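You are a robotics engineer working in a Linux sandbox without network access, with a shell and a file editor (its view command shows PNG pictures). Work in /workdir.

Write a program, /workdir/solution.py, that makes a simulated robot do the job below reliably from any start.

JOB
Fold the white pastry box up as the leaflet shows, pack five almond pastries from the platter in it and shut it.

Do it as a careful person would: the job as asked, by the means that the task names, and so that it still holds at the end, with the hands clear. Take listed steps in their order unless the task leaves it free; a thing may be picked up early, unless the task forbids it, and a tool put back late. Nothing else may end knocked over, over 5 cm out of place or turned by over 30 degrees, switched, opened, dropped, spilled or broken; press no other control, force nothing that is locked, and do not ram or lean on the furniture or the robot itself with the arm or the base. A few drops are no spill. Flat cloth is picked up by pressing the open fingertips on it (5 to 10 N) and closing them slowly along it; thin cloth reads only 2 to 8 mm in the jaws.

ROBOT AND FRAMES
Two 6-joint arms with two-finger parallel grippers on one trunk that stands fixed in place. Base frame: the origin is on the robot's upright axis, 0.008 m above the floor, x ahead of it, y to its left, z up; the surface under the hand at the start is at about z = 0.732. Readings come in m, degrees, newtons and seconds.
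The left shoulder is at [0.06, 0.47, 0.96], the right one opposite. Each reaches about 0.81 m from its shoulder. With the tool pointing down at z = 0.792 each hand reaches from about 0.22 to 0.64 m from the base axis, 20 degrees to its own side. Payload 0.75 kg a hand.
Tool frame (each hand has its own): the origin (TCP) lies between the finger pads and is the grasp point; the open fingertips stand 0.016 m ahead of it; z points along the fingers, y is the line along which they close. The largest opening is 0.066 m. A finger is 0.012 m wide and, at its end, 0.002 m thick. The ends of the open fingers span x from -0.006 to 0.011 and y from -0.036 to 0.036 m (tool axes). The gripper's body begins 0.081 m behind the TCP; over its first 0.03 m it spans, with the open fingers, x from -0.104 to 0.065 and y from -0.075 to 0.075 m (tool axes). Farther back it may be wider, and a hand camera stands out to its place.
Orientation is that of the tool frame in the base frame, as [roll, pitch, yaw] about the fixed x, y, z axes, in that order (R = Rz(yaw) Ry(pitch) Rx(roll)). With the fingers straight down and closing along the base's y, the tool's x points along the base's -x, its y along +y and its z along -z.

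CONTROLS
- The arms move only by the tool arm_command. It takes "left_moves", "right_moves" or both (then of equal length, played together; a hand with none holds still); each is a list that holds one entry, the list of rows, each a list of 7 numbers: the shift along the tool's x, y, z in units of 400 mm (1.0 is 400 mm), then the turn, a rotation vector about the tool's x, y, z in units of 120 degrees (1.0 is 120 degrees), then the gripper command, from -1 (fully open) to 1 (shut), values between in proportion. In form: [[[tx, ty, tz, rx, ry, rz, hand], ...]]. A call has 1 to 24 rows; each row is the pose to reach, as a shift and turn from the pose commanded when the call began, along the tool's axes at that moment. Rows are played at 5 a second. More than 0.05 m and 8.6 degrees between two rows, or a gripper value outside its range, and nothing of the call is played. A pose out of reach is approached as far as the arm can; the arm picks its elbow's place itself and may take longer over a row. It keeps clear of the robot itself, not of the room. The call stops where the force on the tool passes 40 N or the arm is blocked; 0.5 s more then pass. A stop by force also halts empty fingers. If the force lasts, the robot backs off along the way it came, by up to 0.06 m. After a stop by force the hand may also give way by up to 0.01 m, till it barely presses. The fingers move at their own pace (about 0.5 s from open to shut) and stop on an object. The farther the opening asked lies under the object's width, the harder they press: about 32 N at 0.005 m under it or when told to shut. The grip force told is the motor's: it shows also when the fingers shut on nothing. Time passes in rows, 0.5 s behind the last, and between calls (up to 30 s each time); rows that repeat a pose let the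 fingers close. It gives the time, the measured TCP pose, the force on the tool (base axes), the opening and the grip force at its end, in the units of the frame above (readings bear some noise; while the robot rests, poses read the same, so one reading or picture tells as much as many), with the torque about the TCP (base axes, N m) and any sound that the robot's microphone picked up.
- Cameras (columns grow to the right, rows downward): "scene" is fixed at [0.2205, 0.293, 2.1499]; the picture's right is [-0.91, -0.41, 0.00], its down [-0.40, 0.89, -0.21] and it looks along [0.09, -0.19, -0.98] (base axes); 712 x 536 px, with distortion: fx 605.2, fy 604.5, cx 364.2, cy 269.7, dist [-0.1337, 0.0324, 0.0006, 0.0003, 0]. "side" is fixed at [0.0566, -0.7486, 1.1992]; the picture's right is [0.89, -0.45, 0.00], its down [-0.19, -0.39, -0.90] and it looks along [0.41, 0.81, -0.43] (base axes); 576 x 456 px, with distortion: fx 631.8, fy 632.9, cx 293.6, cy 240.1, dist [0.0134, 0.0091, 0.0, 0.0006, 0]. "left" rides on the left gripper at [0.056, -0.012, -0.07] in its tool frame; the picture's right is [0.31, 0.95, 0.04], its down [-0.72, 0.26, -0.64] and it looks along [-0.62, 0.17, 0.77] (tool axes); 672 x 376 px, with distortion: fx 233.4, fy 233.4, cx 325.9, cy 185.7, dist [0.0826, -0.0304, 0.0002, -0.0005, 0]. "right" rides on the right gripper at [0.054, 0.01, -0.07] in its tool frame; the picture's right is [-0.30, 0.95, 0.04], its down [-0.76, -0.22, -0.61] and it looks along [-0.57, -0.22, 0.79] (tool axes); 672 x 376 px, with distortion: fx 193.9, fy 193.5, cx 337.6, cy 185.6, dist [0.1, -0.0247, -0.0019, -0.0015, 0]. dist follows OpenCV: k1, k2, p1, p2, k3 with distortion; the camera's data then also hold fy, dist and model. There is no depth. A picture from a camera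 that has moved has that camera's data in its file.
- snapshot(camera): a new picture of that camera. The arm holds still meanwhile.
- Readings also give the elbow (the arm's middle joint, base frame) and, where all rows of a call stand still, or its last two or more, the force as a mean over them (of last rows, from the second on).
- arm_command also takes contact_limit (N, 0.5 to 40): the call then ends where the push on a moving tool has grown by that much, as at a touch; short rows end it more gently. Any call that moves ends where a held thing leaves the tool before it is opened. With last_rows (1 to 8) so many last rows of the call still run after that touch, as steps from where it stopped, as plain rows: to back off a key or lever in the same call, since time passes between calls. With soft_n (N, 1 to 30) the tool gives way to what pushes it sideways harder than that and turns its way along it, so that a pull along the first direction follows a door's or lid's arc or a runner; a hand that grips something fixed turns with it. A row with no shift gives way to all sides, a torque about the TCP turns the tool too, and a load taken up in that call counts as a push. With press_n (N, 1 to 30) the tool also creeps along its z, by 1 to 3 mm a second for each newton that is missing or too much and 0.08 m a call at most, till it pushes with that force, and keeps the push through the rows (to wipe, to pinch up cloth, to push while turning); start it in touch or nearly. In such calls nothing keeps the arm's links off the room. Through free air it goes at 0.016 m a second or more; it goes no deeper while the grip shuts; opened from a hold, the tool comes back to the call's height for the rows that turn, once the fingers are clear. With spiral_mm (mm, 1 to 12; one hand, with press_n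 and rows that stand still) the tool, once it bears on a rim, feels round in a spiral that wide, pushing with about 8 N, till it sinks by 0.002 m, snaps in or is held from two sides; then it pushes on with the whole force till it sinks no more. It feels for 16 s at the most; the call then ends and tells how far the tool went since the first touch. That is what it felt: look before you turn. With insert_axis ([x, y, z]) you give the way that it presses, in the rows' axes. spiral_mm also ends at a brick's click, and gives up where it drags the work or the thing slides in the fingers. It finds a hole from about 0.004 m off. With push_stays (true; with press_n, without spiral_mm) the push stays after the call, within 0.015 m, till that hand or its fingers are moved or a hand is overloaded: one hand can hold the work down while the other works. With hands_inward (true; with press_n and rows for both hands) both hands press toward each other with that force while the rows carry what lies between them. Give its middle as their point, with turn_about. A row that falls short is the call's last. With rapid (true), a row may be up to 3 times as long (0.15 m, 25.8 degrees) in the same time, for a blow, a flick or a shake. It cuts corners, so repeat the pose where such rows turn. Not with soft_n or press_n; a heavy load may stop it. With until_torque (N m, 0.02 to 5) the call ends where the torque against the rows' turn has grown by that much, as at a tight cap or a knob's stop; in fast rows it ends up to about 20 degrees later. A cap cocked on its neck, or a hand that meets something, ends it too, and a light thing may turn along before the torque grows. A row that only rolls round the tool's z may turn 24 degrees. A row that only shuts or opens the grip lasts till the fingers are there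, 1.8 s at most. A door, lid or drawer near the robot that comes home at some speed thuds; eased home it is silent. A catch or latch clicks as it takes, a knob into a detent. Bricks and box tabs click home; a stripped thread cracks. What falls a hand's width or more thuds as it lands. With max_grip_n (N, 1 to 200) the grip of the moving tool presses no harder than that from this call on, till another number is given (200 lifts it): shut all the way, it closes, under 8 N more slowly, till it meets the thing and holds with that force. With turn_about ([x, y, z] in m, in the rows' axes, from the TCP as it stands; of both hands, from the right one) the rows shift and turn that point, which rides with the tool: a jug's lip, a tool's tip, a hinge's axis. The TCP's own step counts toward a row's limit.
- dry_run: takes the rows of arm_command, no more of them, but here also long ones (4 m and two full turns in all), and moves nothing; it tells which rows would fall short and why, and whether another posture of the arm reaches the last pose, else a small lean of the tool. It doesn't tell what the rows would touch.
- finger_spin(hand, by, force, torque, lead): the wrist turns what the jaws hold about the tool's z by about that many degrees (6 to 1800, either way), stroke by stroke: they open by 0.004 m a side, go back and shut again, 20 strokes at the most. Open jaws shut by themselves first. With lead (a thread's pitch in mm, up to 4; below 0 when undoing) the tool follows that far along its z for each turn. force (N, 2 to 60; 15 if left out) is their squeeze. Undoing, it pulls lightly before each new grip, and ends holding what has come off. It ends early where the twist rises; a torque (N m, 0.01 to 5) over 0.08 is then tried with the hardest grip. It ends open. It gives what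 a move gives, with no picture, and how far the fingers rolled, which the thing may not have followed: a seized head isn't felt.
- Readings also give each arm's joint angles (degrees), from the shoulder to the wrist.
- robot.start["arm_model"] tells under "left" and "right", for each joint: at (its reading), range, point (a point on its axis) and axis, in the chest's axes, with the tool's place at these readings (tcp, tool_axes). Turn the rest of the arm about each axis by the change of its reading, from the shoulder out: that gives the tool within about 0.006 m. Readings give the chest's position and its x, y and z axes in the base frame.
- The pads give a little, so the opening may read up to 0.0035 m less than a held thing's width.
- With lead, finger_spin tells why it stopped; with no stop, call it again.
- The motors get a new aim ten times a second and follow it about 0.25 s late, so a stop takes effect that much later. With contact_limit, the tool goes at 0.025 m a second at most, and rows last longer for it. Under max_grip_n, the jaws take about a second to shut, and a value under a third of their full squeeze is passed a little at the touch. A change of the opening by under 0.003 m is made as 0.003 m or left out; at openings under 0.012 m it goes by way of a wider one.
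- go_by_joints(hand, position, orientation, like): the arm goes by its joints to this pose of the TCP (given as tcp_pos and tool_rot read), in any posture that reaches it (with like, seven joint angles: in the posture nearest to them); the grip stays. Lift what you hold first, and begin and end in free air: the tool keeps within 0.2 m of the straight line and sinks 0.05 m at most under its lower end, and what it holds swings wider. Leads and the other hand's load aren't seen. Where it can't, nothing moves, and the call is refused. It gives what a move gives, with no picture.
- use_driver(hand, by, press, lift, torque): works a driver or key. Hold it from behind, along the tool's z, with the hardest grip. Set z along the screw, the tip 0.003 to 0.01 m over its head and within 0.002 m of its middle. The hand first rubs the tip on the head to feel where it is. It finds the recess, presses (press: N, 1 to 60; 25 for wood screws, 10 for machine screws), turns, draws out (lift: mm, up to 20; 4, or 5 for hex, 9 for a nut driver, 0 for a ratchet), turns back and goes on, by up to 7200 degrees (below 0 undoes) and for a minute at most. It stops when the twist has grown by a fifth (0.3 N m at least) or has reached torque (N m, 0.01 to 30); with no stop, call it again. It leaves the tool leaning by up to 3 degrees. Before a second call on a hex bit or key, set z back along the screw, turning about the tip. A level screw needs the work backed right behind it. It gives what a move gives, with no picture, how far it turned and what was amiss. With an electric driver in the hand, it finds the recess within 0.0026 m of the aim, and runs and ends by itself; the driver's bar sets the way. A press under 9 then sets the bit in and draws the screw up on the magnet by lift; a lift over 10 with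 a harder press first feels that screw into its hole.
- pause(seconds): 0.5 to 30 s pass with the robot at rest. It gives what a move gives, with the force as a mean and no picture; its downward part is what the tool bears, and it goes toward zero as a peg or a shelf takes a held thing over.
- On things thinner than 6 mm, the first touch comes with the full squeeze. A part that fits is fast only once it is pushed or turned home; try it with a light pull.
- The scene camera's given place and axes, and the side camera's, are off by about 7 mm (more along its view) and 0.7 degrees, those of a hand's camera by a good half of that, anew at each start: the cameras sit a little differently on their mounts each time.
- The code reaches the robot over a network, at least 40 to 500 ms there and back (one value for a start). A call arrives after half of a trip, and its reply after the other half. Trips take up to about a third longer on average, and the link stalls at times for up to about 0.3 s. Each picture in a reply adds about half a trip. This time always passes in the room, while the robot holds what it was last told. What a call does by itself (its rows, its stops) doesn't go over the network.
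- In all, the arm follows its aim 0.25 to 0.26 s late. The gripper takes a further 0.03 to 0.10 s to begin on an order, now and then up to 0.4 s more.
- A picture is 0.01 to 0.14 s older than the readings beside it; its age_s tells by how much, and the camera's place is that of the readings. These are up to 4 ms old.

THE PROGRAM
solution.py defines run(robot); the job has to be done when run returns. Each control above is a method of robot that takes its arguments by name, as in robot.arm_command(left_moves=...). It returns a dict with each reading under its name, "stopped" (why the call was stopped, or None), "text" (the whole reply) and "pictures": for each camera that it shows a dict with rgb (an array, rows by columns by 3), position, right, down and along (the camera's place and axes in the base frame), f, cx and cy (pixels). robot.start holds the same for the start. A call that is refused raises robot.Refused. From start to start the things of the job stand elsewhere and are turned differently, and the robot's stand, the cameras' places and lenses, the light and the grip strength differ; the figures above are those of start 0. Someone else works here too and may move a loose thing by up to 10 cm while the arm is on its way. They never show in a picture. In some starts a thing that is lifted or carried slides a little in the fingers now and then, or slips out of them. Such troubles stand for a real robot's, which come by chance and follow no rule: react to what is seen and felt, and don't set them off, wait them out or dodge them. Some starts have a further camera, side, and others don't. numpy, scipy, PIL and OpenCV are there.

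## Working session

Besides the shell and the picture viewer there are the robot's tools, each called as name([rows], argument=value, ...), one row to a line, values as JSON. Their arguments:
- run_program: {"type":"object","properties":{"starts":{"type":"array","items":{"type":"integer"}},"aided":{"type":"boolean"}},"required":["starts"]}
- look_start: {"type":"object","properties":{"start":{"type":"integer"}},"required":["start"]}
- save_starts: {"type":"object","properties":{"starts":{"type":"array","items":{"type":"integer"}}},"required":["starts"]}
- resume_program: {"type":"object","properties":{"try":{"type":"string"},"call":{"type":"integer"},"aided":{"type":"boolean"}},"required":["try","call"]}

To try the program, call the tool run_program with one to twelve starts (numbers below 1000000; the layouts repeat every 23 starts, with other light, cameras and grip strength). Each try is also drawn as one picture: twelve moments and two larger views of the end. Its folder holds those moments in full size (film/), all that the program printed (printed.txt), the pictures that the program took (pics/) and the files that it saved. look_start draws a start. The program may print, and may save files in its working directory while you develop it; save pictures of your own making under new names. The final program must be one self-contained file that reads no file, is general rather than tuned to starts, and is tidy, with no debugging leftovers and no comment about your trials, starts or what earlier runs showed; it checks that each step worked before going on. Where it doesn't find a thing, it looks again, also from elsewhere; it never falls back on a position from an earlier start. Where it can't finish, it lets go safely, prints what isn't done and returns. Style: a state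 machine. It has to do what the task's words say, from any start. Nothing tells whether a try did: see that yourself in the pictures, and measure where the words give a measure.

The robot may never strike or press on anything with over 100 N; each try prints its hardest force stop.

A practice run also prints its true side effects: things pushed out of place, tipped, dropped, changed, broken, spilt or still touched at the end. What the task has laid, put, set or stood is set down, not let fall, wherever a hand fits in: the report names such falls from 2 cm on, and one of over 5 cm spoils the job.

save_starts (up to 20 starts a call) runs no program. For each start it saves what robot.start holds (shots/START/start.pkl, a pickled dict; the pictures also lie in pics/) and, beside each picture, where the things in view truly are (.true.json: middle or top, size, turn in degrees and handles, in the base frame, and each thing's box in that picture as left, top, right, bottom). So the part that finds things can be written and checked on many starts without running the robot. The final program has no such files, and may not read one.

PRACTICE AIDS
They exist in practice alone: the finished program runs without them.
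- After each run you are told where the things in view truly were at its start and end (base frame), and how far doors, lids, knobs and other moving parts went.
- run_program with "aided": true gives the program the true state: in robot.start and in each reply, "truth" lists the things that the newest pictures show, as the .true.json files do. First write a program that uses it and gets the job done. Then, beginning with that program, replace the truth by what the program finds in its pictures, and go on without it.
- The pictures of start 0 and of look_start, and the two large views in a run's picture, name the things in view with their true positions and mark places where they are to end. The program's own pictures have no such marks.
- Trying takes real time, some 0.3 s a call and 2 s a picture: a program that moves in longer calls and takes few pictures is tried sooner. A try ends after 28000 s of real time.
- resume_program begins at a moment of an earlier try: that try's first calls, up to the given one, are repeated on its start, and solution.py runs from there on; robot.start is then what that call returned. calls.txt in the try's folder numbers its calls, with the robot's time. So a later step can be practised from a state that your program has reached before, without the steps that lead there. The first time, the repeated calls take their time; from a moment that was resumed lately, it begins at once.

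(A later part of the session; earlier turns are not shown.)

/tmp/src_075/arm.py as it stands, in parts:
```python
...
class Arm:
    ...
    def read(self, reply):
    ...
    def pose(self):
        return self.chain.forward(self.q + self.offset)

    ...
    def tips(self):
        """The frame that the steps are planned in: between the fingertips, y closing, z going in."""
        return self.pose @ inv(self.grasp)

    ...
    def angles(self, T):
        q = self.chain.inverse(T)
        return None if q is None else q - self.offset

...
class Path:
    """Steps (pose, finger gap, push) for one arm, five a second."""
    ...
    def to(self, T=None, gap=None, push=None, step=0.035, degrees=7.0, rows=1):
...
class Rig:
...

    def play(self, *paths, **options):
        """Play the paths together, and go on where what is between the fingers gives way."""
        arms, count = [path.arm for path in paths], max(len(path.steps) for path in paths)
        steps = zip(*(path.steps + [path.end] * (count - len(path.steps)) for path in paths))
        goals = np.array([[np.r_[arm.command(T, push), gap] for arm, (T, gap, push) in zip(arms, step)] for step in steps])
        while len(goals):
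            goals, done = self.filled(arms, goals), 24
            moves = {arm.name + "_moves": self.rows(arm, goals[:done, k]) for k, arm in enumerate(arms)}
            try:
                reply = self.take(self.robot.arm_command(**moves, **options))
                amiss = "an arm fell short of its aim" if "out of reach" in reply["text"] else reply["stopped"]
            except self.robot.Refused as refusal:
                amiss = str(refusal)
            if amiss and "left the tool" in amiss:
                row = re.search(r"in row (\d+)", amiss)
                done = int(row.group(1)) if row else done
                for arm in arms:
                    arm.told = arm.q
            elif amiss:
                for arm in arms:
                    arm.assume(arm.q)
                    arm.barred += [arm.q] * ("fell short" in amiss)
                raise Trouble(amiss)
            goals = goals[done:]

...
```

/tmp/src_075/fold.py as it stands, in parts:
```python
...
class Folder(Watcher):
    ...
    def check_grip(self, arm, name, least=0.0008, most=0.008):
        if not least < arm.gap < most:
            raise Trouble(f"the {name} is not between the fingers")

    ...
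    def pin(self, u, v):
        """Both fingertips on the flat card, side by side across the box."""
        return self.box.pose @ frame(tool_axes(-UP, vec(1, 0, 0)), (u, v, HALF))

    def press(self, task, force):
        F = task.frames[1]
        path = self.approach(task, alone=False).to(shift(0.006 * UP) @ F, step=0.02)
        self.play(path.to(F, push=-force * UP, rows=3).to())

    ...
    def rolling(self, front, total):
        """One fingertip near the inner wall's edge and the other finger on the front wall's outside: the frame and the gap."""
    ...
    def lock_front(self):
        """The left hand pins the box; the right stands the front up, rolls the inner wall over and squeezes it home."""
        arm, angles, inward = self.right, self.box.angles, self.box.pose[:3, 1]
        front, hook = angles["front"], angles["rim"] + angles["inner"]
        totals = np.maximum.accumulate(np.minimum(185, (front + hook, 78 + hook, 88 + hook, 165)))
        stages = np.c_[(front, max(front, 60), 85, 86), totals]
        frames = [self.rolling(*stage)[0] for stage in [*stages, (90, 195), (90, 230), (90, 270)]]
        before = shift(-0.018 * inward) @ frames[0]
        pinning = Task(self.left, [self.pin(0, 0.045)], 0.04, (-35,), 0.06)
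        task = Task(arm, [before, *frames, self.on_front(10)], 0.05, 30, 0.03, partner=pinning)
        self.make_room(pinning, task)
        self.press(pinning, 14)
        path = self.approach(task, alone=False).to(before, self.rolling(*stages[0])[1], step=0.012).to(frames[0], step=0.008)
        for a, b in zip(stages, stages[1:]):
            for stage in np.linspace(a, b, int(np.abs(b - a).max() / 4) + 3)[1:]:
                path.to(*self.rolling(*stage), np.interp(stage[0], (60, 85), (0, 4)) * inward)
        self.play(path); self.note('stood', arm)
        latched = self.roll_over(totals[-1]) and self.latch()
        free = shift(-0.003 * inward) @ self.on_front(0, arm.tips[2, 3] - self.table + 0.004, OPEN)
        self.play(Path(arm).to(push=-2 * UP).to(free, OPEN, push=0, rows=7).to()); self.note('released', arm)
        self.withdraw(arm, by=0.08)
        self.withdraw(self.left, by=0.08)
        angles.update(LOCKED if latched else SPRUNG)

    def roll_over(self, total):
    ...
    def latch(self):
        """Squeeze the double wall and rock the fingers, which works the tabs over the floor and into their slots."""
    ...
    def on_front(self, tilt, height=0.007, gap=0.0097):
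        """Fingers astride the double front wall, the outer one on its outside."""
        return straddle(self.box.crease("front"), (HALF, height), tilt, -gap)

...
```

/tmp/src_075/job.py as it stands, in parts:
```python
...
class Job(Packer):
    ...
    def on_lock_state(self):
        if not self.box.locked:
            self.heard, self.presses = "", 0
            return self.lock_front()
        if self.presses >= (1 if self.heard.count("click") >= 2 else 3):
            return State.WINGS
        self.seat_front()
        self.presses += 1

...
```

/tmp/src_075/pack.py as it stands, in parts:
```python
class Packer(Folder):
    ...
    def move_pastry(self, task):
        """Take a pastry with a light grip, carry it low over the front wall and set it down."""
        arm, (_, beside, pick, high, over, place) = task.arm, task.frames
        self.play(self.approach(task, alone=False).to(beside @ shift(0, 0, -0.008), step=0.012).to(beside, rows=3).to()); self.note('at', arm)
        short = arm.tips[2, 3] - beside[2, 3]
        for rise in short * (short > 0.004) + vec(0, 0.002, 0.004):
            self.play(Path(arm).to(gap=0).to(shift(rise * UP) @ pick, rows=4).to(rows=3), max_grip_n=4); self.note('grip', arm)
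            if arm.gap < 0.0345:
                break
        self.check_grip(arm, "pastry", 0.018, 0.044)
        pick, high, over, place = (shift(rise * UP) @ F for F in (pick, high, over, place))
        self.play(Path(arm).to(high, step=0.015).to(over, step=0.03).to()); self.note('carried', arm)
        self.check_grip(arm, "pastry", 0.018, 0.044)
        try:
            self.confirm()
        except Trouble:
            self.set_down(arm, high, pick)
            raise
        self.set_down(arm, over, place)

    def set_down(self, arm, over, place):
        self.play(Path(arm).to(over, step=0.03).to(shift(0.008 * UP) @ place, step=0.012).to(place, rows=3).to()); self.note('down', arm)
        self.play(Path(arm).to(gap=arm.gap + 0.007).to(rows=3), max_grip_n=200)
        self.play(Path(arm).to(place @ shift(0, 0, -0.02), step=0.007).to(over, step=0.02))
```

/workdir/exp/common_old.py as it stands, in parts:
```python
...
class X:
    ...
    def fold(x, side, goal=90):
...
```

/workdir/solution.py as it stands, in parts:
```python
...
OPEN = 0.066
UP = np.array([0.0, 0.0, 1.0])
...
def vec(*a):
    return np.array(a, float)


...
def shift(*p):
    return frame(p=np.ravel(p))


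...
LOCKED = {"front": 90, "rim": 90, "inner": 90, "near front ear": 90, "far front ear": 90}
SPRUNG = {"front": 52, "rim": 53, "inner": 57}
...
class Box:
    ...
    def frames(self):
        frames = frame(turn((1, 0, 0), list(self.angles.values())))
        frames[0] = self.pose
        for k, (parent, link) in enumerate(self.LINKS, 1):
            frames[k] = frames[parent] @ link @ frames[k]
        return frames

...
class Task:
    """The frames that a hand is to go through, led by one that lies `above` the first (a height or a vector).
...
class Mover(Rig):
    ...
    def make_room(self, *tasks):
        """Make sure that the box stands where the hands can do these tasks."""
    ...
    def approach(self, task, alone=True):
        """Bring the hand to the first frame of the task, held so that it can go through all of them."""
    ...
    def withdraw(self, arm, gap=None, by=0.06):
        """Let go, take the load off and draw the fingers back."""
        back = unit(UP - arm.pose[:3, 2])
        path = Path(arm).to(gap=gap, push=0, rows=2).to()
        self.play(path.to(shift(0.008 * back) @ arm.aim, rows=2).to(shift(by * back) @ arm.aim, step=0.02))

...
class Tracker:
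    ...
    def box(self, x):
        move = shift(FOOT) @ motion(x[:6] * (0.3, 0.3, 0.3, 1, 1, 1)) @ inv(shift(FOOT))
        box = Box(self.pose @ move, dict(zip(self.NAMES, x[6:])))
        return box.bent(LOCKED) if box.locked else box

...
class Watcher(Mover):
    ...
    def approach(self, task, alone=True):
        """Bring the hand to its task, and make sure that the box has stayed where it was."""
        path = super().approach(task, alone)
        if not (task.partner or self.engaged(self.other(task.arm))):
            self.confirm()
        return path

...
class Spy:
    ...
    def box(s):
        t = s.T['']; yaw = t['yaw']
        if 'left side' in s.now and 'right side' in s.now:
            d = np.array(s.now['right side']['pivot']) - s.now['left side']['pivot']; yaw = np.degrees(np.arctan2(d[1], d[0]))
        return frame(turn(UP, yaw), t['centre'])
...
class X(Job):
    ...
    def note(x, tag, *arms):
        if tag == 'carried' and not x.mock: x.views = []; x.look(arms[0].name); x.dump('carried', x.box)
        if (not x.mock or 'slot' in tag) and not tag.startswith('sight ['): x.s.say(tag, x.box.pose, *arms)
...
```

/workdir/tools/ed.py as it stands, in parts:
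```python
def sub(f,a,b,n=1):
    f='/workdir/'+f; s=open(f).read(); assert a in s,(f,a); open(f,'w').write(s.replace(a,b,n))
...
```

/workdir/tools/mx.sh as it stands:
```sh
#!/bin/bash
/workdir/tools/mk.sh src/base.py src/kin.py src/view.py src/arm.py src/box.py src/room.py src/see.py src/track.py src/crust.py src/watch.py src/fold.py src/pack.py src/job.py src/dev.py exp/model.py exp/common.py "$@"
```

```bash
cd /workdir && cat src/room.py src/watch.py
```

```text
def block(pose, low, high):
    return inv(pose), np.asarray(low, float), np.asarray(high, float)


def specks(points):
    """Points as balls of no size."""
    return np.pad(points, ((0, 0), (0, 1)))


def clearance(balls, blocks):
    """Least distance between balls (x, y, z, radius) and blocks."""
    least = 1.0
    for undo, low, high in blocks:
        P = apply(undo, balls[:, :3])
        out = np.maximum(low - P, P - high)
        least = min(least, (np.linalg.norm(np.maximum(out, 0), axis=1) + np.minimum(out.max(1), 0) - balls[:, 3]).min())
    return least


def grasp(flip, lean):
    """The tool's pose in the frame of a step: turned over or not, and leaning about the closing line."""
    return (shift(0, 0, -0.0049 * abs(sin(lean))) @ frame(turn((0, 1, 0), lean) @ turn(UP, 180 * flip))
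            @ shift(-0.0033, 0, 0))


def spaced(frames, density=1):
    """Frames along the way through the given ones, not far apart and not needlessly close."""
    def apart(A, B):
        return density * max(np.linalg.norm(B[:3, 3] - A[:3, 3]) / 0.04, np.linalg.norm(rotvec(A[:3, :3].T @ B[:3, :3])) / 14)

    out = [frames[0]]
    for B in frames[1:]:
        A, count = out[-1], int(apart(out[-1], B))
        if apart(A, B) > 0.45 or B is frames[-1]:
            out += [blend(A, B, t) for t in np.arange(1, count + 1) / (count + 1)] + [B]
    return out


class Task:
    """The frames that a hand is to go through, led by one that lies `above` the first (a height or a vector).

    The tool may lean by up to `lean`, or by the angles listed there. The hand keeps off the box if that is `solid`.
    Meanwhile the other hand stands at the end of the task `partner`.
    """

    def __init__(self, arm, frames, gap, lean=0, above=0.06, solid=True, partner=None):
        self.arm, self.gap, self.solid, self.partner = arm, gap, solid, partner
        leans = sorted(range(-lean, lean + 1, 10) if np.isscalar(lean) else lean, key=abs)
        self.grasps = [(abs(lean) / 150, grasp(flip, lean)) for lean in leans for flip in (0, 1)]
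        self.frames = [shift(above * UP if np.isscalar(above) else above) @ frames[0], *frames]
        self.samples = spaced(self.frames)

    def as_held(self):
        """The task, with the tool held as it is now."""
        self.grasps = [(0, self.arm.grasp)]
        return self


class Cramped(Trouble):
    """The box has to stand elsewhere for this step; the arguments tell how to drag it there."""


class Stuck(Trouble):
    """There is no place for the box where this step can be done."""


class Mover(Rig):
    """Brings the hands to their work without touching anything on the way."""

    PARK = vec(-65, -10, 100, 0, 90, 0)
    BODY = [block(np.eye(4), (-0.3, -0.63, 0.775), (0.187, 0.63, 0.836))] + [
        block(shift(0.06, y, 0.83), (-0.1, -0.1, 0), (0.135, 0.1, 0.06)) for y in (-0.47, 0.47)]
    TRUNK = block(np.eye(4), (-0.3, -0.1, 0), (0.1, 0.1, 0.8))

    def __init__(self, robot):
        super().__init__(robot)
        self.box, self.backdrop, self.table, self.things, self.drags = None, None, 0.74, [], 0
        self.seen, self.random = dict.fromkeys(PANELS, 0.0), np.random.default_rng(0)

    def other(self, arm):
        return self.right if arm is self.left else self.left

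    def guesses(self):
        """The box as it is expected, as it was last seen, and as the fold in hand may have left it."""
        resting = frame(tool_axes(UP, self.box.pose[:3, 1]), (*self.box.pose[:2, 3], self.table + HALF))
        boxes = [self.box if self.box.tipped and self.right.gap < 0.015 else Box(resting, self.box.angles)]
        others = [AJAR] if self.box.angles["back"] > 80 else [SPRUNG, LOCKED] if self.seen["rim"] > 20 > self.seen["back"] else []
        for angles in [self.seen, *others]:
            if all(max(abs(box.angles[name] - angles[name]) for name in angles) > 20 for box in boxes):
                boxes.append(boxes[0].bent(angles))
        return boxes

    def doubts(self):
        """Blocks where the box's panels may be, other than expected."""
        return [block for box in self.guesses()[1:] for block in box.blocks()]

    def ease(self, arm, postures, gap, blocks, fingers=False, beside=None):
        """How comfortable a run of postures is: 1 with ample room, below 0 if it can't be done.

        The fingers count against the blocks and the table only if `fingers` is set; `beside` is the other arm.
        """
        postures = np.array(postures)
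        if np.abs(np.diff(postures, axis=0)).max(initial=0) > 70:
            return -9.0
        margin = min(arm.margin(q) for q in postures) / 10
        if margin < 0:
            return margin - 2
        balls = arm.balls(postures, gap)
        body, balls = balls[:, 0 if fingers else 6:].reshape(-1, 4), balls.reshape(-1, 4)
        room = min(clearance(balls, self.BODY + self.things), (body[:, 2] - body[:, 3]).min() - self.table + 0.01,
                   clearance(body, blocks) + 0.01)
        if clearance(balls, self.BODY) < 0.045:
            room = min(room, clearance(arm.balls(postures - arm.offset, gap).reshape(-1, 4), self.BODY) - 0.004)
        if beside is not None:
            apart = np.linalg.norm(balls[:, None, :3] - beside[:, :3], axis=2) - balls[:, 3:] - beside[:, 3]
            room = min(room, apart.min() + 0.005)
        return min(1.0, margin, room / 0.015)

    def choose(self, task, move=np.eye(4), beside=None, least=-99.0):
        """The best way to hold the tool through a task, the box being moved by `move`: (worth, ease, grasp)."""
        arm, best = task.arm, (-99.0, -99.0, None)
        blocks = Box(move @ self.box.pose, self.box.angles).blocks() if task.solid else []
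        if task.partner and beside is None:
            other, G = task.partner.arm, self.choose(task.partner, move)[2]
            if G is None:
                return best
            beside = other.balls(other.angles(move @ task.partner.frames[-1] @ G), task.partner.gap)
        for cost, G in task.grasps:
            if best[0] > 1 - cost:
                break
            postures = list(itertools.takewhile(lambda q: q is not None and arm.margin(q) / 10 > least,
                                                (arm.angles(move @ F @ G) for F in task.samples)))
            if len(postures) == len(task.samples) and not arm.is_barred(postures):
                ease = self.ease(arm, postures, task.gap, blocks, beside=beside)
                worth = ease - cost - abs(postures[0][5] - arm.q[5]) / 4000
                best = max(best, (worth, ease, G), key=lambda option: option[0])
        return best

    def aside(self, arm):
        other = self.other(arm)
        return other.balls(other.q, other.gap)

    def travel(self, arm, goal):
        """Go to these joint angles, by a detour if the straight way is not free."""
        beside, gap = self.aside(arm), max(arm.gap, arm.aim_gap)
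        ends = np.vstack(arm.balls([arm.q, goal], gap))
        blocks = self.box.blocks() + [block for block in self.doubts() if clearance(ends, [block]) > 0.005] if self.box else []

        def raised(q, up, back):
            T = arm.chain.forward(q + arm.offset)
            inward = unit((arm.chain.shoulder - T[:3, 3]) * (1, 1, 0))
            return arm.angles(shift(up * UP + back * inward) @ T)

        def ease(stops):
            if any(q is None for q in stops):
                return -9.0
            way = [q for a, b in zip(stops, stops[1:]) for q in np.linspace(a, b, int(np.abs(b - a).max() / 1.5) + 3)]
            return self.ease(arm, way or stops, gap, blocks, True, beside)

        enough, ways = min(0.9, ease([arm.q]), ease([goal])) - 0.05, []
        for rise in [None] + [(up, back) for up in (0.05, 0.11, 0.18) for back in (0, 0.06)]:
            middle = [raised(q, *rise) for q in (arm.q, goal)] if rise else []
            for stops in [middle[:1], middle[1:], middle][:1 + len(middle)]:
                ways.append((ease([arm.q, *stops, goal]), stops))
                if ways[-1][0] >= enough:
                    break
            if ways[-1][0] >= enough:
                break
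        worth, stops = max(ways, key=lambda way: way[0])
        if worth < min(0, enough):
            raise Trouble(f"the {arm.name} arm has no free way")
        for q in stops + [goal]:
            self.jump(arm, q)

    def park(self, *arms):
        for arm in arms:
            if np.abs(arm.q - self.PARK).max() > 8:
                self.travel(arm, self.PARK)

    def best_place(self, tasks, moving, place, low, high):
        """Search the poses `place(*x)` for one near x = 0 where these tasks are easy: the ease, and the poses that lead there.

        `moving(poses)` is the task that takes the box along.
        """
        here, rim = self.box.pose, apply(inv(self.box.pose), self.box.rim())
        low_points = [apply(inv(here), F[:3, 3]) for task in tasks for F in task.samples if F[2, 3] < self.table + 0.05]
        feet = np.vstack([0.9 * PANELS["floor"].outline, *low_points])

        def spare(pose):
            return clearance(specks(apply(pose, rim)), self.BODY + self.things)

        def way_to(pose):
            ends = [(*T[:2, 3], yaw_of(T)) for T in (here, pose)]
            stops = [*itertools.product(*zip(*ends)), *self.random.normal(np.mean(ends, 0), (0.04, 0.04, 15), (12, 3))]
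            detours = [[frame(turn(UP, yaw - yaw_of(T)) @ T[:3, :3], (x, y, T[2, 3])) for T in (here, pose)] for x, y, yaw in stops]
            for way in [[pose]] + [[*detour, pose] for detour in detours]:
                if all(spare(F) > enough - 0.002 for F in spaced([here, *way], 3)) and self.choose(moving(way), least=0)[1] > tight:
                    return way

        enough, tight = min(0.01, spare(here) - 0.001), np.clip(self.choose(moving([]))[1] - 0.05, -0.6, 0)
        best = (-9.0, -9.0, [], 0 * vec(*low))
        for count, scale, unless in ((500, None, 1), (2000, None, -1), (80, 0.15, 1), (60, 0.07, 1), (40, 0.03, 1)):
            xs = self.random.uniform(low, high, (count * (best[0] < unless), len(low)))
            if scale:
                xs = best[3] + self.random.normal(0, scale, xs.shape) * (vec(*high) - low)
            for x in sorted(np.clip(xs, low, high), key=np.linalg.norm):
                cost, ease, pose = np.linalg.norm(x) / 400, 0.8, place(*x)
                if ease - cost < best[0] or not self.backdrop.bears(apply(pose, feet)[:, :2]).all() or spare(pose) < max(enough, 0):
                    continue
                least = max(-0.7, best[0] + cost)
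                for task in tasks:
                    if ease > least:
                        ease = min(ease, self.choose(task, pose @ inv(here), least=least)[1])
                worth = ease - cost - 2 * max(0, 0.3 - ease)
                way = ease > least and worth > best[0] and way_to(pose)
                if way:
                    best = worth, ease, way, x
        return best[1:3]

    def handles(self):
        """How the left hand might move the box: pinching a side wall or pressing on the floor while that is empty."""
        box = self.box
        for name in box.standing_sides:
            along = apply(inv(box.crease(name)) @ box.pose, (0, 0.045 if box.angles["back"] < 15 else -0.04, 0))[0]
            yield box.bent({name: 90}).astride(name, 0.032, along), name
        for u in (0, -0.05, 0.05) if box.angles["back"] < 30 else ():
            yield straddle(box.pose, (0.02, HALF), 0, 0.06, u), None

    def make_room(self, *tasks):
        """Make sure that the box stands where the hands can do these tasks."""
        def place(x, y, yaw):
            return shift(x / 1000, y / 1000, 0) @ self.box.pose @ frame(turn(UP, yaw / 4))

        def moving(poses):
            frames = [pose @ inv(self.box.pose) @ hold for pose in (self.box.pose, *poses)]
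            return Task(self.left, frames, *((0.03, 20, 0.05) if side else (0.06, 30, 0.07)), False)

        now, options = min(self.choose(task)[1] for task in tasks), []
        for hold, side in self.handles() if now < (0.3 if self.drags < 2 else -0.1) else ():
            if self.choose(moving([]))[1] > 0.05 and all(worth < 0.45 for worth, _ in options):
                least, most = 4 * bool(side and not self.box.reversed) * (vec(-25, 42) - yaw_of(self.box.pose))
                ease, way = self.best_place(tasks, moving, place, (-130, -280, least), (130, 200, most))
                if ease > max(-0.1, now + 0.4 * (now > -0.05)):
                    options.append((ease + 0.15 * bool(side), Cramped(moving(way), side, way[-1])))
        if options:
            raise max(options, key=lambda option: option[0])[1]
        if now < -0.1:
            raise Stuck("there is no room for the hands")

    def approach(self, task, alone=True):
        """Bring the hand to the first frame of the task, held so that it can go through all of them."""
        arm, other = task.arm, self.other(task.arm)
        if alone:
            self.make_room(task)
        if not (task.partner or self.engaged(other)) and self.choose(task, beside=self.aside(arm) + (0, 0, 0, 0.04))[0] < self.choose(task)[0]:
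            self.park(other)
        _, ease, G = self.choose(task, beside=self.aside(arm))
        if ease < -0.3:
            raise Trouble(f"the {arm.name} hand has no room")
        self.travel(arm, arm.angles(shift(0.004 * UP) @ task.frames[0] @ G))
        arm.grasp = G
        arm.aim = arm.tips
        return Path(arm).to(task.frames[0], task.gap).to().to()

    def withdraw(self, arm, gap=None, by=0.06):
        """Let go, take the load off and draw the fingers back."""
        back = unit(UP - arm.pose[:3, 2])
        path = Path(arm).to(gap=gap, push=0, rows=2).to()
        self.play(path.to(shift(0.008 * back) @ arm.aim, rows=2).to(shift(by * back) @ arm.aim, step=0.02))

    def engaged(self, arm):
        """Whether the fingers are at the box or down at the table."""
        fingers = arm.balls(arm.q, arm.gap)[:6]
        return arm.pose[2, 3] < self.table + 0.045 or bool(self.box) and clearance(fingers, self.box.blocks()) < 0.008

    def let_go(self, *arms):
        """Open the hands a little and draw them back from whatever they are at."""
        for arm in arms:
            tipped = arm is self.right and bool(self.box) and self.box.tipped
            for by in (0.07, 0.04, 0.02):
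                try:
                    if self.engaged(arm):
                        self.play(Path(arm).to(arm.tips, np.clip(arm.gap + 0.016, 0.05 * tipped, OPEN), push=0, rows=3), max_grip_n=200)
                        self.withdraw(arm, by=by)
                except Trouble:
                    continue




class Watcher(Mover):
    """Finds the things, calibrates the arms and the cameras on the flat blank, and keeps track of the box."""

    ARM_SPREAD = vec(1.5, 0.6, 0.6, 3, 3, 3, 0.4, 0.4, 0.4, 4, 4, 8)

    def __init__(self, robot):
        super().__init__(robot)
        self.scene_mount, self.palettes, self.platter, self.leaflet = np.eye(4), {}, None, []
        self.origin, self.windows = None, {}
        self.lenses = {camera: View(robot.start["pictures"][camera]) for camera in ("scene", *HANDS)}

    def look(self, camera):
        view = View(self.robot.snapshot(camera=camera)["pictures"][camera])
        if camera in HANDS:
            arm = self.arms[HANDS.index(camera)]
            view.posture = arm.chain.inverse(view.pose @ inv(arm.told_mount), arm.q)
            view.pose = arm.chain.forward(view.posture + arm.offset) @ arm.mount
        else:
            view.pose = view.pose @ self.scene_mount
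        view.palette, view.backdrop = self.palettes.get(camera), self.backdrop
        if view.palette is None:
            chart = around(view, self.box, 0.08, 0.005) if self.box else Map(
                view, shift(0, 0, self.table), (0.25, -0.35), (0.62, 0.55), 0.005)
            view.palette = Palette(chart.rgb)
        return view

    def sighting(self, arm, target, heading, slope, distance, roll, lift=0.3):
        """Joint angles that show the target in the part of the hand's picture that the fingers leave free."""
        sight = tool_axes(arm.mount[:3, 2] - lift * arm.mount[:3, 1], vec(0, 1, 0))
        R = turn(UP, heading) @ turn((0, 1, 0), slope - 90) @ DOWN @ turn(UP, roll)
        return arm.angles(frame(R, target - distance * R[:, 2]) @ inv(frame(sight, arm.mount[:3, 3])))

    def find_blank(self):
        """Look over the table for the flat blank and what stands round it; gives the view."""
        self.park(*self.arms)
        view = self.look("scene")
        options = []
        for guess in (shift(0.42, 0.15, self.table), frame(turn(UP, 180), (0.42, 0.3, self.table))):
            rough = search_box(view, Box(guess), 0.25, range(-88, 89, 4)).pose
            x, _, fitting, plain = align(lambda x: Box(rough @ motion([0, 0, *x])), [view], vec(3, 10, 10, 10), (6, 3, 2))
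            options.append((fitting, plain, rough @ motion([0, 0, *x])))
        fitting, plain, pose = max(options, key=lambda option: option[0])
        if fitting < max(150, 0.7 * plain):
            raise Trouble("the flat box is not to be seen")
        self.box, self.palettes["scene"] = Box(pose), view.palette
        self.survey(view)
        return view

    def survey(self, view):
        self.origin, self.table = self.box.pose, self.box.pose[2, 3] - HALF
        self.leaflet = find_leaflet(view, self.box)
        self.locate_platter(view)
        self.backdrop = Backdrop(view, self.box, self.things)

    def locate_platter(self, view):
        platter = find_platter(view, self.table)
        if platter is None:
            raise Trouble("the platter is not to be seen")
        self.platter = pose, half = platter
        self.things[:] = self.leaflet + [block(pose, (*-half, -0.006), (*half, 0.024))]

    def sight_blank(self, view, box, radii):
        """The blank's pose in the camera's frame and the weights of that measurement, or None."""
        guess = inv(view.pose) @ box.pose
        x, information, fitting, plain = align(lambda x: Box(view.pose @ motion(x) @ guess), [view],
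                                               vec(4, 4, 4, 20, 20, 20), radii)
        if fitting < max(50, 0.75 * plain):
            return None
        covariance = np.linalg.inv(information + 1e-4 * np.eye(6)) + np.diag(vec(0.05, 0.05, 0.05, 0.3, 0.3, 0.3) ** 2)
        return motion(x) @ guess, np.linalg.cholesky(np.linalg.inv(covariance)).T

    def survey_postures(self, arm, count):
        """Postures, as unlike each other as can be, from which the hand's camera sees the blank."""
        random, options = np.random.default_rng(0), []
        for _ in range(3000):
            target = apply(self.box.pose, random.uniform((-0.08, -0.14, 0), (0.08, 0.12, 0)) + (0, 0.17 * self.box.reversed, 0))
            q = self.sighting(arm, target, *random.uniform((-180, 40, 0.22, -50), (180, 80, 0.36, 50)))
            if arm.margin(q) > 12 and len(options) < 120:
                T, balls = arm.chain.forward(q), arm.balls(q, OPEN)
                if T[2, 2] < -0.6 and T[2, 3] > self.table + 0.09 and clearance(balls, self.BODY + self.things) > 0.045:
                    options.append((T[2, 3], q))
        if len(options) < count:
            raise Trouble(f"the {arm.name} hand can't get a view of the box")
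        postures, scale = np.array([q for _, q in sorted(options, key=lambda option: -option[0])]), vec(2, 2, 1.5, 1.5, 1.5, 0.6)
        chosen = [postures[0]]
        while len(chosen) < count:
            chosen.append(postures[np.linalg.norm((postures[:, None] - chosen) * scale, axis=2).min(1).argmax()])
        for k in range(1, count):
            chosen[k:] = sorted(chosen[k:], key=lambda q: np.abs(q - chosen[k - 1]).max())
        return chosen

    def adjust(self, sights, x):
        """Fit the joints' offsets, the cameras' mounts and the blank's pose to all sights; gives the misfit of each."""
        def misfit(x):
            blank, parts = self.origin @ motion([0, 0, *x[24:]]), dict(zip(self.arms, x[:24].reshape(2, 2, 6)))
            out = []
            for arm, view, seen, weights in sights:
                camera = arm.chain.forward(view.posture + parts[arm][0]) @ arm.told_mount @ motion(parts[arm][1])
                out.append(weights @ amounts(inv(camera) @ blank @ inv(seen)))
            return np.concatenate(out)

        for _ in range(2):
            x[:] = refit(misfit, x, np.r_[self.ARM_SPREAD, self.ARM_SPREAD, 2, 25, 25, 25], 30, 2)[0]
        for arm, (offset, mount) in zip(self.arms, x[:24].reshape(2, 2, 6)):
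            arm.offset, arm.mount = offset, arm.told_mount @ motion(mount)
        self.box = Box(self.origin @ motion([0, 0, *x[24:]]))
        return np.abs(misfit(x)).reshape(-1, 6).max(1)

    def calibrate(self):
        """Look at the blank from many postures, to learn where the fingers and the cameras truly are."""
        scene, sights = self.find_blank(), []
        before, x = self.box, np.zeros(28)
        for arm in self.arms:
            for q in self.survey_postures(arm, 12):
                self.travel(arm, q)
                self.take(self.robot.pause(seconds=0.5))
                view = self.look(arm.name)
                rough = sum(sight[0] is arm for sight in sights) < 4
                seen = None if rough else self.sight_blank(view, self.box, (8, 5, 3, 2))
                seen = seen or self.sight_blank(view, search_box(view, self.box, 0.07, range(-9, 10, 3)), (20, 12, 8, 5, 3, 2))
                if seen:
                    sights.append((arm, view, *seen))
                    misfits = self.adjust(sights, x)
                self.note('sight %s' % (seen and misfits.round(1)[-3:]))
            self.park(arm)
        for arm in self.arms:
            good = [sight[1] for k, sight in enumerate(sights) if sight[0] is arm and misfits[k] < 5]
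            if len(good) < 7:
                raise Trouble(f"the {arm.name} hand's views of the box don't agree")
            self.palettes[arm.name] = Palette(np.vstack([around(view, self.box, 0.08, 0.01).rgb for view in good]))
            lit = self.palettes[arm.name].bright(np.max([view.rgb for view in good], 0)) > 0.5
            self.windows[arm.name] = cv2.blur(np.pad(lit[3:-3, 3:-3], 3).astype(np.float32), (15, 15))
        self.scene_mount = self.scene_mount @ self.scene_error(scene, before)
        calibrated = self.box.pose
        view = self.find_blank()
        if np.abs(amounts(inv(calibrated) @ self.box.pose)[2:5]).max() > 1.5:
            raise Trouble("the box was moved while it was being looked at")
        self.box = Box(calibrated)
        self.survey(view)

    def scene_error(self, view, box):
        """The least change of the scene camera's pose that puts the blank, seen as `box`, where the arms found it."""
        seen = self.sight_blank(view, box, (3, 2, 2))
        if seen is None:
            raise Trouble("the flat box is not to be seen")

        def misfit(x):
            error = amounts(inv(view.pose @ motion(x)) @ self.box.pose @ inv(seen[0]))
            return np.r_[5 * seen[1] @ error, x / (0.7, 0.7, 0.7, 7, 7, 14)]

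        return motion(optimize.least_squares(misfit, np.zeros(6)).x)

    def lookout(self, arm):
        """Bring the hand to where its camera sees the box from the side and leaves the scene camera's view free."""
        points, lens, eye = self.box.rim()[::5], self.lenses[arm.name], self.lenses["scene"].pose[:3, 3]
        middle, beside, blocks = points.mean(0), self.aside(arm), self.box.blocks() + self.doubts()
        facing = yaw_of(self.box.pose) + 180 * self.box.reversed + (-15 if arm is self.left else 75)

        def worth(q):
            if arm.margin(q) < 10 or q[2] > 142 or arm.is_barred([q]):
                return -9.0
            lens.pose, balls = arm.chain.forward(q + arm.offset) @ arm.mount, arm.balls(q, arm.gap)
            shown = sample(self.windows[arm.name], lens.pixels(points)) * ~hidden(points, lens.pose[:3, 3], beside)
            best = middle - 0.3 * vec(cos(45) * cos(facing), cos(45) * sin(facing), -sin(45))
            return (1.5 * shown.mean() - hidden(points, eye, balls + (0, 0, 0, 0.01)).mean()
                    - 1.5 * np.linalg.norm(lens.pose[:3, 3] - best) - np.abs(q - arm.q).max() / 3000)

        options = [self.sighting(arm, middle, facing + swing, *rest) for swing, *rest in itertools.product(
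            range(-45, 46, 15), (38, 48, 58), (0.3, 0.37), (-160, -50, -20, 0, 20, 50, 160), (0.15, 0.45))]
        for q in sorted(options, key=worth, reverse=True):
            if self.ease(arm, [q], arm.gap, blocks, True, beside) == 1:
                if worth(q) > worth(arm.q) + 0.08:
                    self.travel(arm, q)
                return

    def see(self, *arms):
        """Look at the box from above and with these hands, and bring its model up to date."""
        for arm in arms:
            self.lookout(arm)
        self.play(*(Path(arm).to(arm.tips, OPEN, rows=2).to(rows=2) for arm in arms), max_grip_n=200)
        self.track([self.look(camera) for camera in ["scene"] + [arm.name for arm in arms]])

    def watch(self):
        self.see(*self.arms)
        return True

    def search(self):
        """Look for the box farther afield, at first with the arms out of the way."""
        self.let_go(*self.arms)
        self.park(*self.arms)
        view = self.look("scene")
        boxes = [search_box(view, box, 0.3, range(-60, 61, 4)) for box in self.guesses()]
        evidence = Evidence(view, boxes)
        self.box = max(boxes, key=lambda box: evidence.score(box.frames()))
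        return self.watch()

    def track(self, views):
        """Fit the box to the views, of which the first is from above."""
        boxes = [box if box.tipped else search_box(views[0], box, 0.14, range(-30, 31, 3)) for box in self.guesses()]
        boxes += [guess for guess, box in zip(self.guesses(), boxes) if np.linalg.norm((guess.pose - box.pose)[:, 3]) > 0.012]
        evidence = [Evidence(view, boxes) for view in views]
        box = Tracker(evidence, boxes[0]).solve(boxes)
        self.misfit = evidence[0].misfit(box)
        if evidence[0].misfit(box) > 0.08:
            raise Trouble("the box doesn't look as it should")
        self.box, self.seen = box, dict(box.angles)

    def approach(self, task, alone=True):
        """Bring the hand to its task, and make sure that the box has stayed where it was."""
        path = super().approach(task, alone)
        if not (task.partner or self.engaged(self.other(task.arm))):
            self.confirm()
        return path

    def confirm(self):
        """A view from above that shows the box still in its place."""
        view = self.look("scene")
        found = search_box(view, self.box, 0.12, range(-18, 19, 3))
        evidence = Evidence(view, [self.box, found])
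        if evidence.score(found.frames()) > evidence.score(self.box.frames()) + 1200:
            raise Trouble("the box has been moved")
        return view
```

```bash
cd /workdir && grep -n -A32 'class Pastry' src/*.py | cut -d- -f3- ; cat tools/ed.py; grep -h -E ' (at|grip|carried|down) [lr]' runs/075_start{135,92,93}/out.txt | cut -c1-80 | head -70
```

```text
src/box.py:141:class Pastry:
    """A pastry's frame: x along it, z up, in its middle."""

    LENGTH, WIDTH, HEIGHT = 0.099, 0.0345, 0.0235
    HALF = vec(LENGTH, WIDTH, HEIGHT) / 2
    WAYS = np.array([unit(way) for way in itertools.product((-1, -0.1, 0.1, 1), repeat=3)])

    def __init__(self, pose):
        self.pose = pose

    def skin(self):
        """Points on the rounded corners."""
        return apply(self.pose, np.sign(self.WAYS) * (self.HALF - 0.009) + 0.009 * self.WAYS)

    def hold(self, tilt, raised=(0, 0)):
        """Fingers across the pastry, their tips close over the ground, which may be `raised` on either side of it."""
        room = min(self.HEIGHT / 2 + self.WIDTH / 2 * sin(tilt) * vec(-1, 1) - raised)
        return self.pose @ frame(turn((1, 0, 0), tilt) @ DOWN) @ shift(0, 0, np.interp(room, (0.003, 0.012), (0.0025, 0.008)) / cos(tilt))

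    def rolled(self, angle):
        """The pastry rolled about its length and raised so that it rests on its edge."""
        rise = (self.WIDTH * abs(sin(angle)) - self.HEIGHT * (1 - cos(angle))) / 2
        return Pastry(self.pose @ frame(turn((1, 0, 0), angle), (0, 0, rise)))

    def lies_at(self, other):
        D = inv(other.pose) @ self.pose
        return abs(D[0, 3]) < 0.016 and abs(D[1, 3]) < 0.013 and abs(D[1, 0]) < sin(14)
def sub(f,a,b,n=1):
    f='/workdir/'+f; s=open(f).read(); assert a in s,(f,a); open(f,'w').write(s.replace(a,b,n))
def cut(f,a,b,new):
    f='/workdir/'+f; s=open(f).read(); i=s.index(a); j=s.index(b,i) if b else len(s); open(f,'w').write(s[:i]+new+s[j:])
def add(f,new): open('/workdir/'+f,'a').write(new)
316 down l-112,3,16 e-1,3,1 F0,6,8 g2/33 r-68,-175,5 e2,-3,-5 F-8,-12,4 g0/24  
560 at r306,-276,16 e1,1,2 F-18,-9,5 g50/0  
561 grip r308,-276,12 e3,1,2 F-13,-6,6 g28/3  
563 carried r67,-21,86 e0,-1,-2 F-8,-14,0 g28/3  
565 down r69,-18,12 e2,2,2 F-3,-5,5 g28/4  
590 at l66,-16,3 e-1,3,-3 F-6,6,4 g46/0  
591 grip l69,-18,4 e0,2,-2 F-13,13,2 g28/2  
593 carried l1,58,84 e1,0,-4 F9,-10,-4 g28/4  
595 down l0,58,4 e0,0,-2 F1,-2,4 g28/4  
619 at r237,-301,10 e1,1,1 F-14,-4,4 g50/0  
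620 grip r236,-301,6 e1,0,-1 F5,1,0 g28/4  
622 carried r66,-20,84 e-2,0,-4 F-12,-19,-1 g29/4  
624 down r64,-20,7 e-3,0,0 F1,3,5 g29/4  
665 at r247,-276,8 e1,0,-1 F-14,-5,4 g51/0  
666 grip r250,-275,9 e4,1,1 F-5,-2,2 g25/5  
668 carried r22,-20,85 e-1,0,-3 F-9,-16,-1 g25/5  
670 down r21,-19,9 e-3,1,2 F2,3,6 g25/4  
695 at r110,-296,5 e0,0,-1 F1,2,4 g50/0  
696 grip r109,-297,3 e-2,-1,-3 F0,0,2 g28/3  
698 carried r-22,-20,84 e0,0,-4 F-10,-20,-1 g28/3  
700 down r-24,-20,3 e-2,0,-2 F2,4,4 g28/3  
723 at r48,-301,6 e-1,-1,0 F2,2,5 g51/0  
724 grip r48,-301,4 e-1,-1,-2 F0,0,3 g25/7  
726 carried r-66,-21,85 e0,-1,-3 F-9,-21,-1 g25/6  
728 down r-67,-20,4 e-1,0,-2 F4,10,7 g25/6  
765 down l-44,97,35 e1,-1,0 F-3,1,4 g40/0 r-46,-89,52 e-1,-2,-4 F1,2,6 g50/0  
766 down l-44,97,35 e1,-1,0 F-3,3,5 g40/0 r-46,-89,42 e-1,-1,-3 F0,3,4 g50/0  
344 down l-112,4,15 e0,4,0 F-1,3,10 g2/33 r-68,-178,5 e2,-6,-5 F-9,-14,4 g0/25  
631 at r246,-264,11 e0,1,-1 F-17,-11,4 g50/0  
632 grip r248,-264,10 e2,0,1 F-8,-3,5 g26/5  
634 carried r-1,58,83 e-1,-2,-5 F-8,-19,0 g26/5  
636 down r0,61,13 e0,1,2 F-8,-17,7 g26/5  
658 at r175,-306,5 e0,0,-1 F-13,-3,5 g50/0  
659 grip r177,-306,5 e2,-1,-1 F-10,-3,4 g27/4  
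661 carried r68,-23,85 e2,-3,-3 F-13,-15,0 g27/4  
663 down r66,-18,5 e0,2,0 F-12,-14,6 g27/4  
687 at r119,-345,6 e-1,0,0 F-12,-3,4 g51/0  
688 grip r121,-345,5 e1,0,-1 F-6,-1,4 g26/5  
690 carried r23,-22,86 e1,-2,-2 F-13,-16,0 g26/5  
692 down r20,-19,6 e-2,1,1 F-11,-11,5 g26/5  
714 at r55,-367,6 e-2,0,0 F-3,-1,5 g51/0  
715 grip r57,-367,6 e0,0,0 F4,1,4 g25/4  
717 carried r-22,-21,84 e0,-1,-4 F-12,-19,-1 g25/5  
719 down r-23,-20,6 e-1,0,1 F-8,-15,8 g25/5  
741 at r5,-357,4 e-2,-1,-2 F-2,0,4 g51/0  
742 grip r6,-357,3 e-1,-1,-3 F5,2,4 g27/3  
744 carried r-68,-22,83 e-2,-2,-5 F-10,-21,0 g27/3  
746 down r-69,-22,3 e-3,-2,-2 F-10,-19,7 g28/3  
783 down l-43,97,34 e2,-1,0 F-2,1,5 g40/0 r-46,-88,53 e-1,-1,-2 F2,4,6 g50/0  
784 down l-43,97,34 e2,-1,0 F-2,2,5 g40/0 r-46,-89,42 e-1,-1,-2 F3,4,4 g50/1  
287 down l-112,3,16 e-1,3,1 F-3,5,11 g2/28 r-70,-177,5 e0,-4,-5 F-6,-12,3 g0/20 
547 at r186,-146,16 e1,0,2 F-12,-13,4 g50/0  
548 grip r186,-144,14 e2,2,3 F-9,-9,4 g31/2  
550 carried r-1,60,84 e-1,0,-4 F-9,-21,0 g30/2  
552 down r0,62,14 e0,2,4 F-9,-17,8 g30/3  
577 at r147,-202,12 e1,0,0 F-17,-11,6 g50/0  
578 grip r149,-200,9 e3,2,0 F0,-1,3 g30/4  
580 carried r66,-21,85 e-1,-1,-3 F-12,-18,0 g30/4  
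582 down r66,-19,8 e-2,1,-1 F-4,-8,7 g30/4  
605 at r114,-262,3 e-2,0,-3 F-1,-2,5 g51/0  
606 grip r113,-261,3 e-2,1,-3 F-3,-3,4 g29/3  
608 carried r22,-21,85 e0,-1,-3 F-11,-17,1 g29/3  
610 down r19,-21,2 e-3,-1,-3 F-5,-6,5 g29/3  
633 at r69,-306,4 e-1,-1,-2 F-2,0,3 g50/0  
634 grip r69,-306,3 e-1,-1,-2 F3,2,3 g28/5  
636 carried r-21,-20,86 e1,0,-2 F-12,-20,-2 g28/4  
638 down r-25,-21,3 e-3,-1,-2 F-3,-6,5 g29/4  
660 at r29,-360,5 e0,-1,-1 F1,1,4 g50/0  
661 grip r27,-360,4 e-2,-1,-2 F2,1,2 g28/5  
663 carried r-66,-22,85 e0,-2,-3 F-10,-21,-3 g28/4  
```

```bash
cd /workdir && python3 - <<'E'
exec(open('tools/ed.py').read())
sub('src/arm.py','''    def play(self, *paths, **options):
        """Play the paths together, and go on where what is between the fingers gives way."""''','''    def play(self, *paths, carrying=False, **options):
        """Play the paths together. Unless a thing is being carried, go on where what is between the fingers gives way."""''')
sub('src/arm.py','if amiss and "left the tool" in amiss:','if amiss and "left the tool" in amiss and not carrying:')
sub('src/pack.py','''vec(0, 0.002, 0.004):
            self.play(Path(arm).to(gap=0).to(shift(rise * UP) @ pick, rows=4).to(rows=3), max_grip_n=4); self.note('grip', arm)
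            if arm.gap < 0.0345:''','''vec(0.001, 0.003, 0.005):
            self.play(Path(arm).to(gap=0).to(shift(rise * UP) @ pick, rows=4).to(rows=4), max_grip_n=2); self.note('grip', arm)
            if arm.gap < 0.0355:''')
sub('src/pack.py',".to(over, step=0.03).to()); self.note('carried'",".to(over, step=0.03).to(), carrying=True); self.note('carried'")
sub('src/pack.py','''        self.play(Path(arm).to(over, step=0.03).to(shift(0.008 * UP) @ place, step=0.012).to(place, rows=3).to()); self.note('down', arm)
''','''        self.play(Path(arm).to(over, step=0.03), carrying=True)
        self.check_grip(arm, "pastry", 0.018, 0.044)
        self.play(Path(arm).to(shift(0.008 * UP) @ place, step=0.012).to(place, rows=3).to(), carrying=True); self.note('down', arm)
''')
sub('src/pack.py',''' self.note('carried', arm)
        self.check_grip(arm, "pastry", 0.018, 0.044)
''',''' self.note('carried', arm)
''')
sub('src/fold.py','''        pinning = Task(self.left, [self.pin(0, 0.045)], 0.04, (-35,), 0.06)
        task = Task(arm, [before, *frames, self.on_front(10)], 0.05, 30, 0.03, partner=pinning)
        self.make_room(pinning, task)
        self.press(pinning, 14)
        path = self.approach(task, alone=False).to(before, self.rolling(*stages[0])[1], step=0.012).to(frames[0], step=0.008)
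''','''        path = self.reach_front([before, *frames], 0.03).to(before, self.rolling(*stages[0])[1], step=0.012).to(frames[0], step=0.008)
''')
sub('src/fold.py','''        free = shift(-0.003 * inward) @ self.on_front(0, arm.tips[2, 3] - self.table + 0.004, OPEN)
        self.play(Path(arm).to(push=-2 * UP).to(free, OPEN, push=0, rows=7).to()); self.note('released', arm)
        self.withdraw(arm, by=0.08)
        self.withdraw(self.left, by=0.08)
        angles.update(LOCKED if latched else SPRUNG)
''','''        self.leave_front()
        angles.update(LOCKED if latched else SPRUNG)

    def squeeze_front(self):
        """Work the inner wall home where it hangs in its place but has not clicked."""
        astride = self.on_front(0, 0.011, 0.024)
        self.play(self.reach_front([astride], 0.06).to(astride, step=0.012))
        self.strokes["inner"] += 1
        self.latch()
        self.leave_front()

    def reach_front(self, frames, above):
        """Pin the floor with the left hand, and bring the right one over these frames at the front wall."""
        pinning = Task(self.left, [self.pin(0, 0.045)], 0.04, (-35,), 0.06)
        task = Task(self.right, [*frames, self.on_front(10)], 0.05, 30, above, partner=pinning)
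        self.make_room(pinning, task)
        self.press(pinning, 14)
        return self.approach(task, alone=False)

    def leave_front(self):
        arm = self.right
        free = shift(-0.003 * self.box.pose[:3, 1]) @ self.on_front(0, arm.tips[2, 3] - self.table + 0.004, OPEN)
        self.play(Path(arm).to(push=-2 * UP).to(free, OPEN, push=0, rows=7).to()); self.note('released', arm)
        self.withdraw(arm, by=0.08)
        self.withdraw(self.left, by=0.08)
''')
sub('src/job.py','''        if self.presses >= (1''','''        if "click" not in self.heard and self.strokes["inner"] < 2:
            return self.squeeze_front()
        if self.presses >= (1''')
E
python3 tools/rs.py 075_97:364 && tools/mx.sh exp/state.py exp/all.py && wc solution.py
```

```text
075_start97 364 LOCK
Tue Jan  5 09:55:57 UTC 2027
  2736  17481 153460 solution.py
```

resume_program(try="075_start97", call=364, aided=true)

```text
start 97: the program ran to its end; ended at 1496 s after 361 calls; force stops 1, the hardest at 40 N; side effects: none; picture: runs/081_start97/film.png
truly, at the start (base frame, m): white pastry box middle [0.445, 0.221, 0.751], turned -2.0 degrees; almond pastry middle [0.448, -0.207, 0.766], turned 11.0 degrees; white pastry box inside top [0.445, 0.223, 0.752], turned -2.0 degrees; almond pastry middle [0.435, -0.314, 0.766], turned -165.0 degrees; almond pastry middle [0.426, -0.142, 0.766], turned -3.0 degrees; almond pastry middle [0.435, -0.075, 0.766], turned 173.0 degrees; almond pastry middle [0.454, -0.255, 0.766], turned -166.0 degrees; white pastry box left front ear middle [0.305, 0.108, 0.751], turned to -0.0 degrees (shut 90.0, open 0.0); white pastry box left side middle [0.309, 0.225, 0.751], turned to 0.0 degrees (shut 90.0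, open 0.0); white pastry box front wall middle [0.441, 0.105, 0.751], turned to -0.0 degrees (shut 90.0, open 0.0); white pastry box wall top middle [0.44, 0.077, 0.751], turned to -0.0 degrees (shut 90.0, open 0.0); white pastry box inner wall middle [0.439, 0.05, 0.751], turned to -0.0 degrees (shut 90.0, open 0.0); platter middle [0.445, -0.207, 0.755], turned 4.0 degrees; white pastry box left back ear middle [0.313, 0.341, 0.751], turned to 0.0 degrees (shut 90.0, open 0.0); white pastry box back wall middle [0.449, 0.337, 0.751], turned to -0.0 degrees (shut 90.0, open 0.0); white pastry box right front ear middle [0.577, 0.099, 0.751], turned to -0.0 degrees (shut 90.0, open 0.0)
truly, at the end (base frame, m): white pastry box middle [0.378, 0.076, 0.751], turned 5.0 degrees; almond pastry middle [0.37, 0.134, 0.765], turned 7.0 degrees; white pastry box inside top [0.378, 0.078, 0.752], turned 5.0 degrees; almond pastry middle [0.449, 0.06, 0.765], turned -84.0 degrees; almond pastry middle [0.401, 0.057, 0.765], turned -84.0 degrees; almond pastry middle [0.357, 0.051, 0.765], turned 96.0 degrees; almond pastry middle [0.314, 0.052, 0.765], turned -86.0 degrees
truly, parts that move: white pastry box left front ear turns from 90 (shut) to 0 (open) degrees: -0 at the start, -71.9 to 152.7 on the way, 89.6 at the end; white pastry box left side turns from 90 (shut) to 0 (open) degrees: 0 at the start, -0.1 to 160.3 on the way, 90.2 at the end; white pastry box front wall turns from 90 (shut) to 0 (open) degrees: -0 at the start, -0.6 to 90.6 on the way, 89.4 at the end; white pastry box wall top turns from 90 (shut) to 0 (open) degrees: -0 at the start, -0.1 to 102.8 on the way, 92.5 at the end; white pastry box inner wall turns from 90 (shut) to 0 (open) degrees: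 -0 at the start, -0 to 109.7 on the way, 86.7 at the end; white pastry box left back ear turns from 90 (shut) to 0 (open) degrees: 0 at the start, -72.3 to 152.5 on the way, 89.4 at the end; white pastry box back wall turns from 90 (shut) to 0 (open) degrees: -0 at the start, -3.3 to 90.5 on the way, 87.5 at the end; white pastry box right front ear turns from 90 (shut) to 0 (open) degrees: -0 at the start, -72 to 141.2 on the way, 89.6 at the end
```

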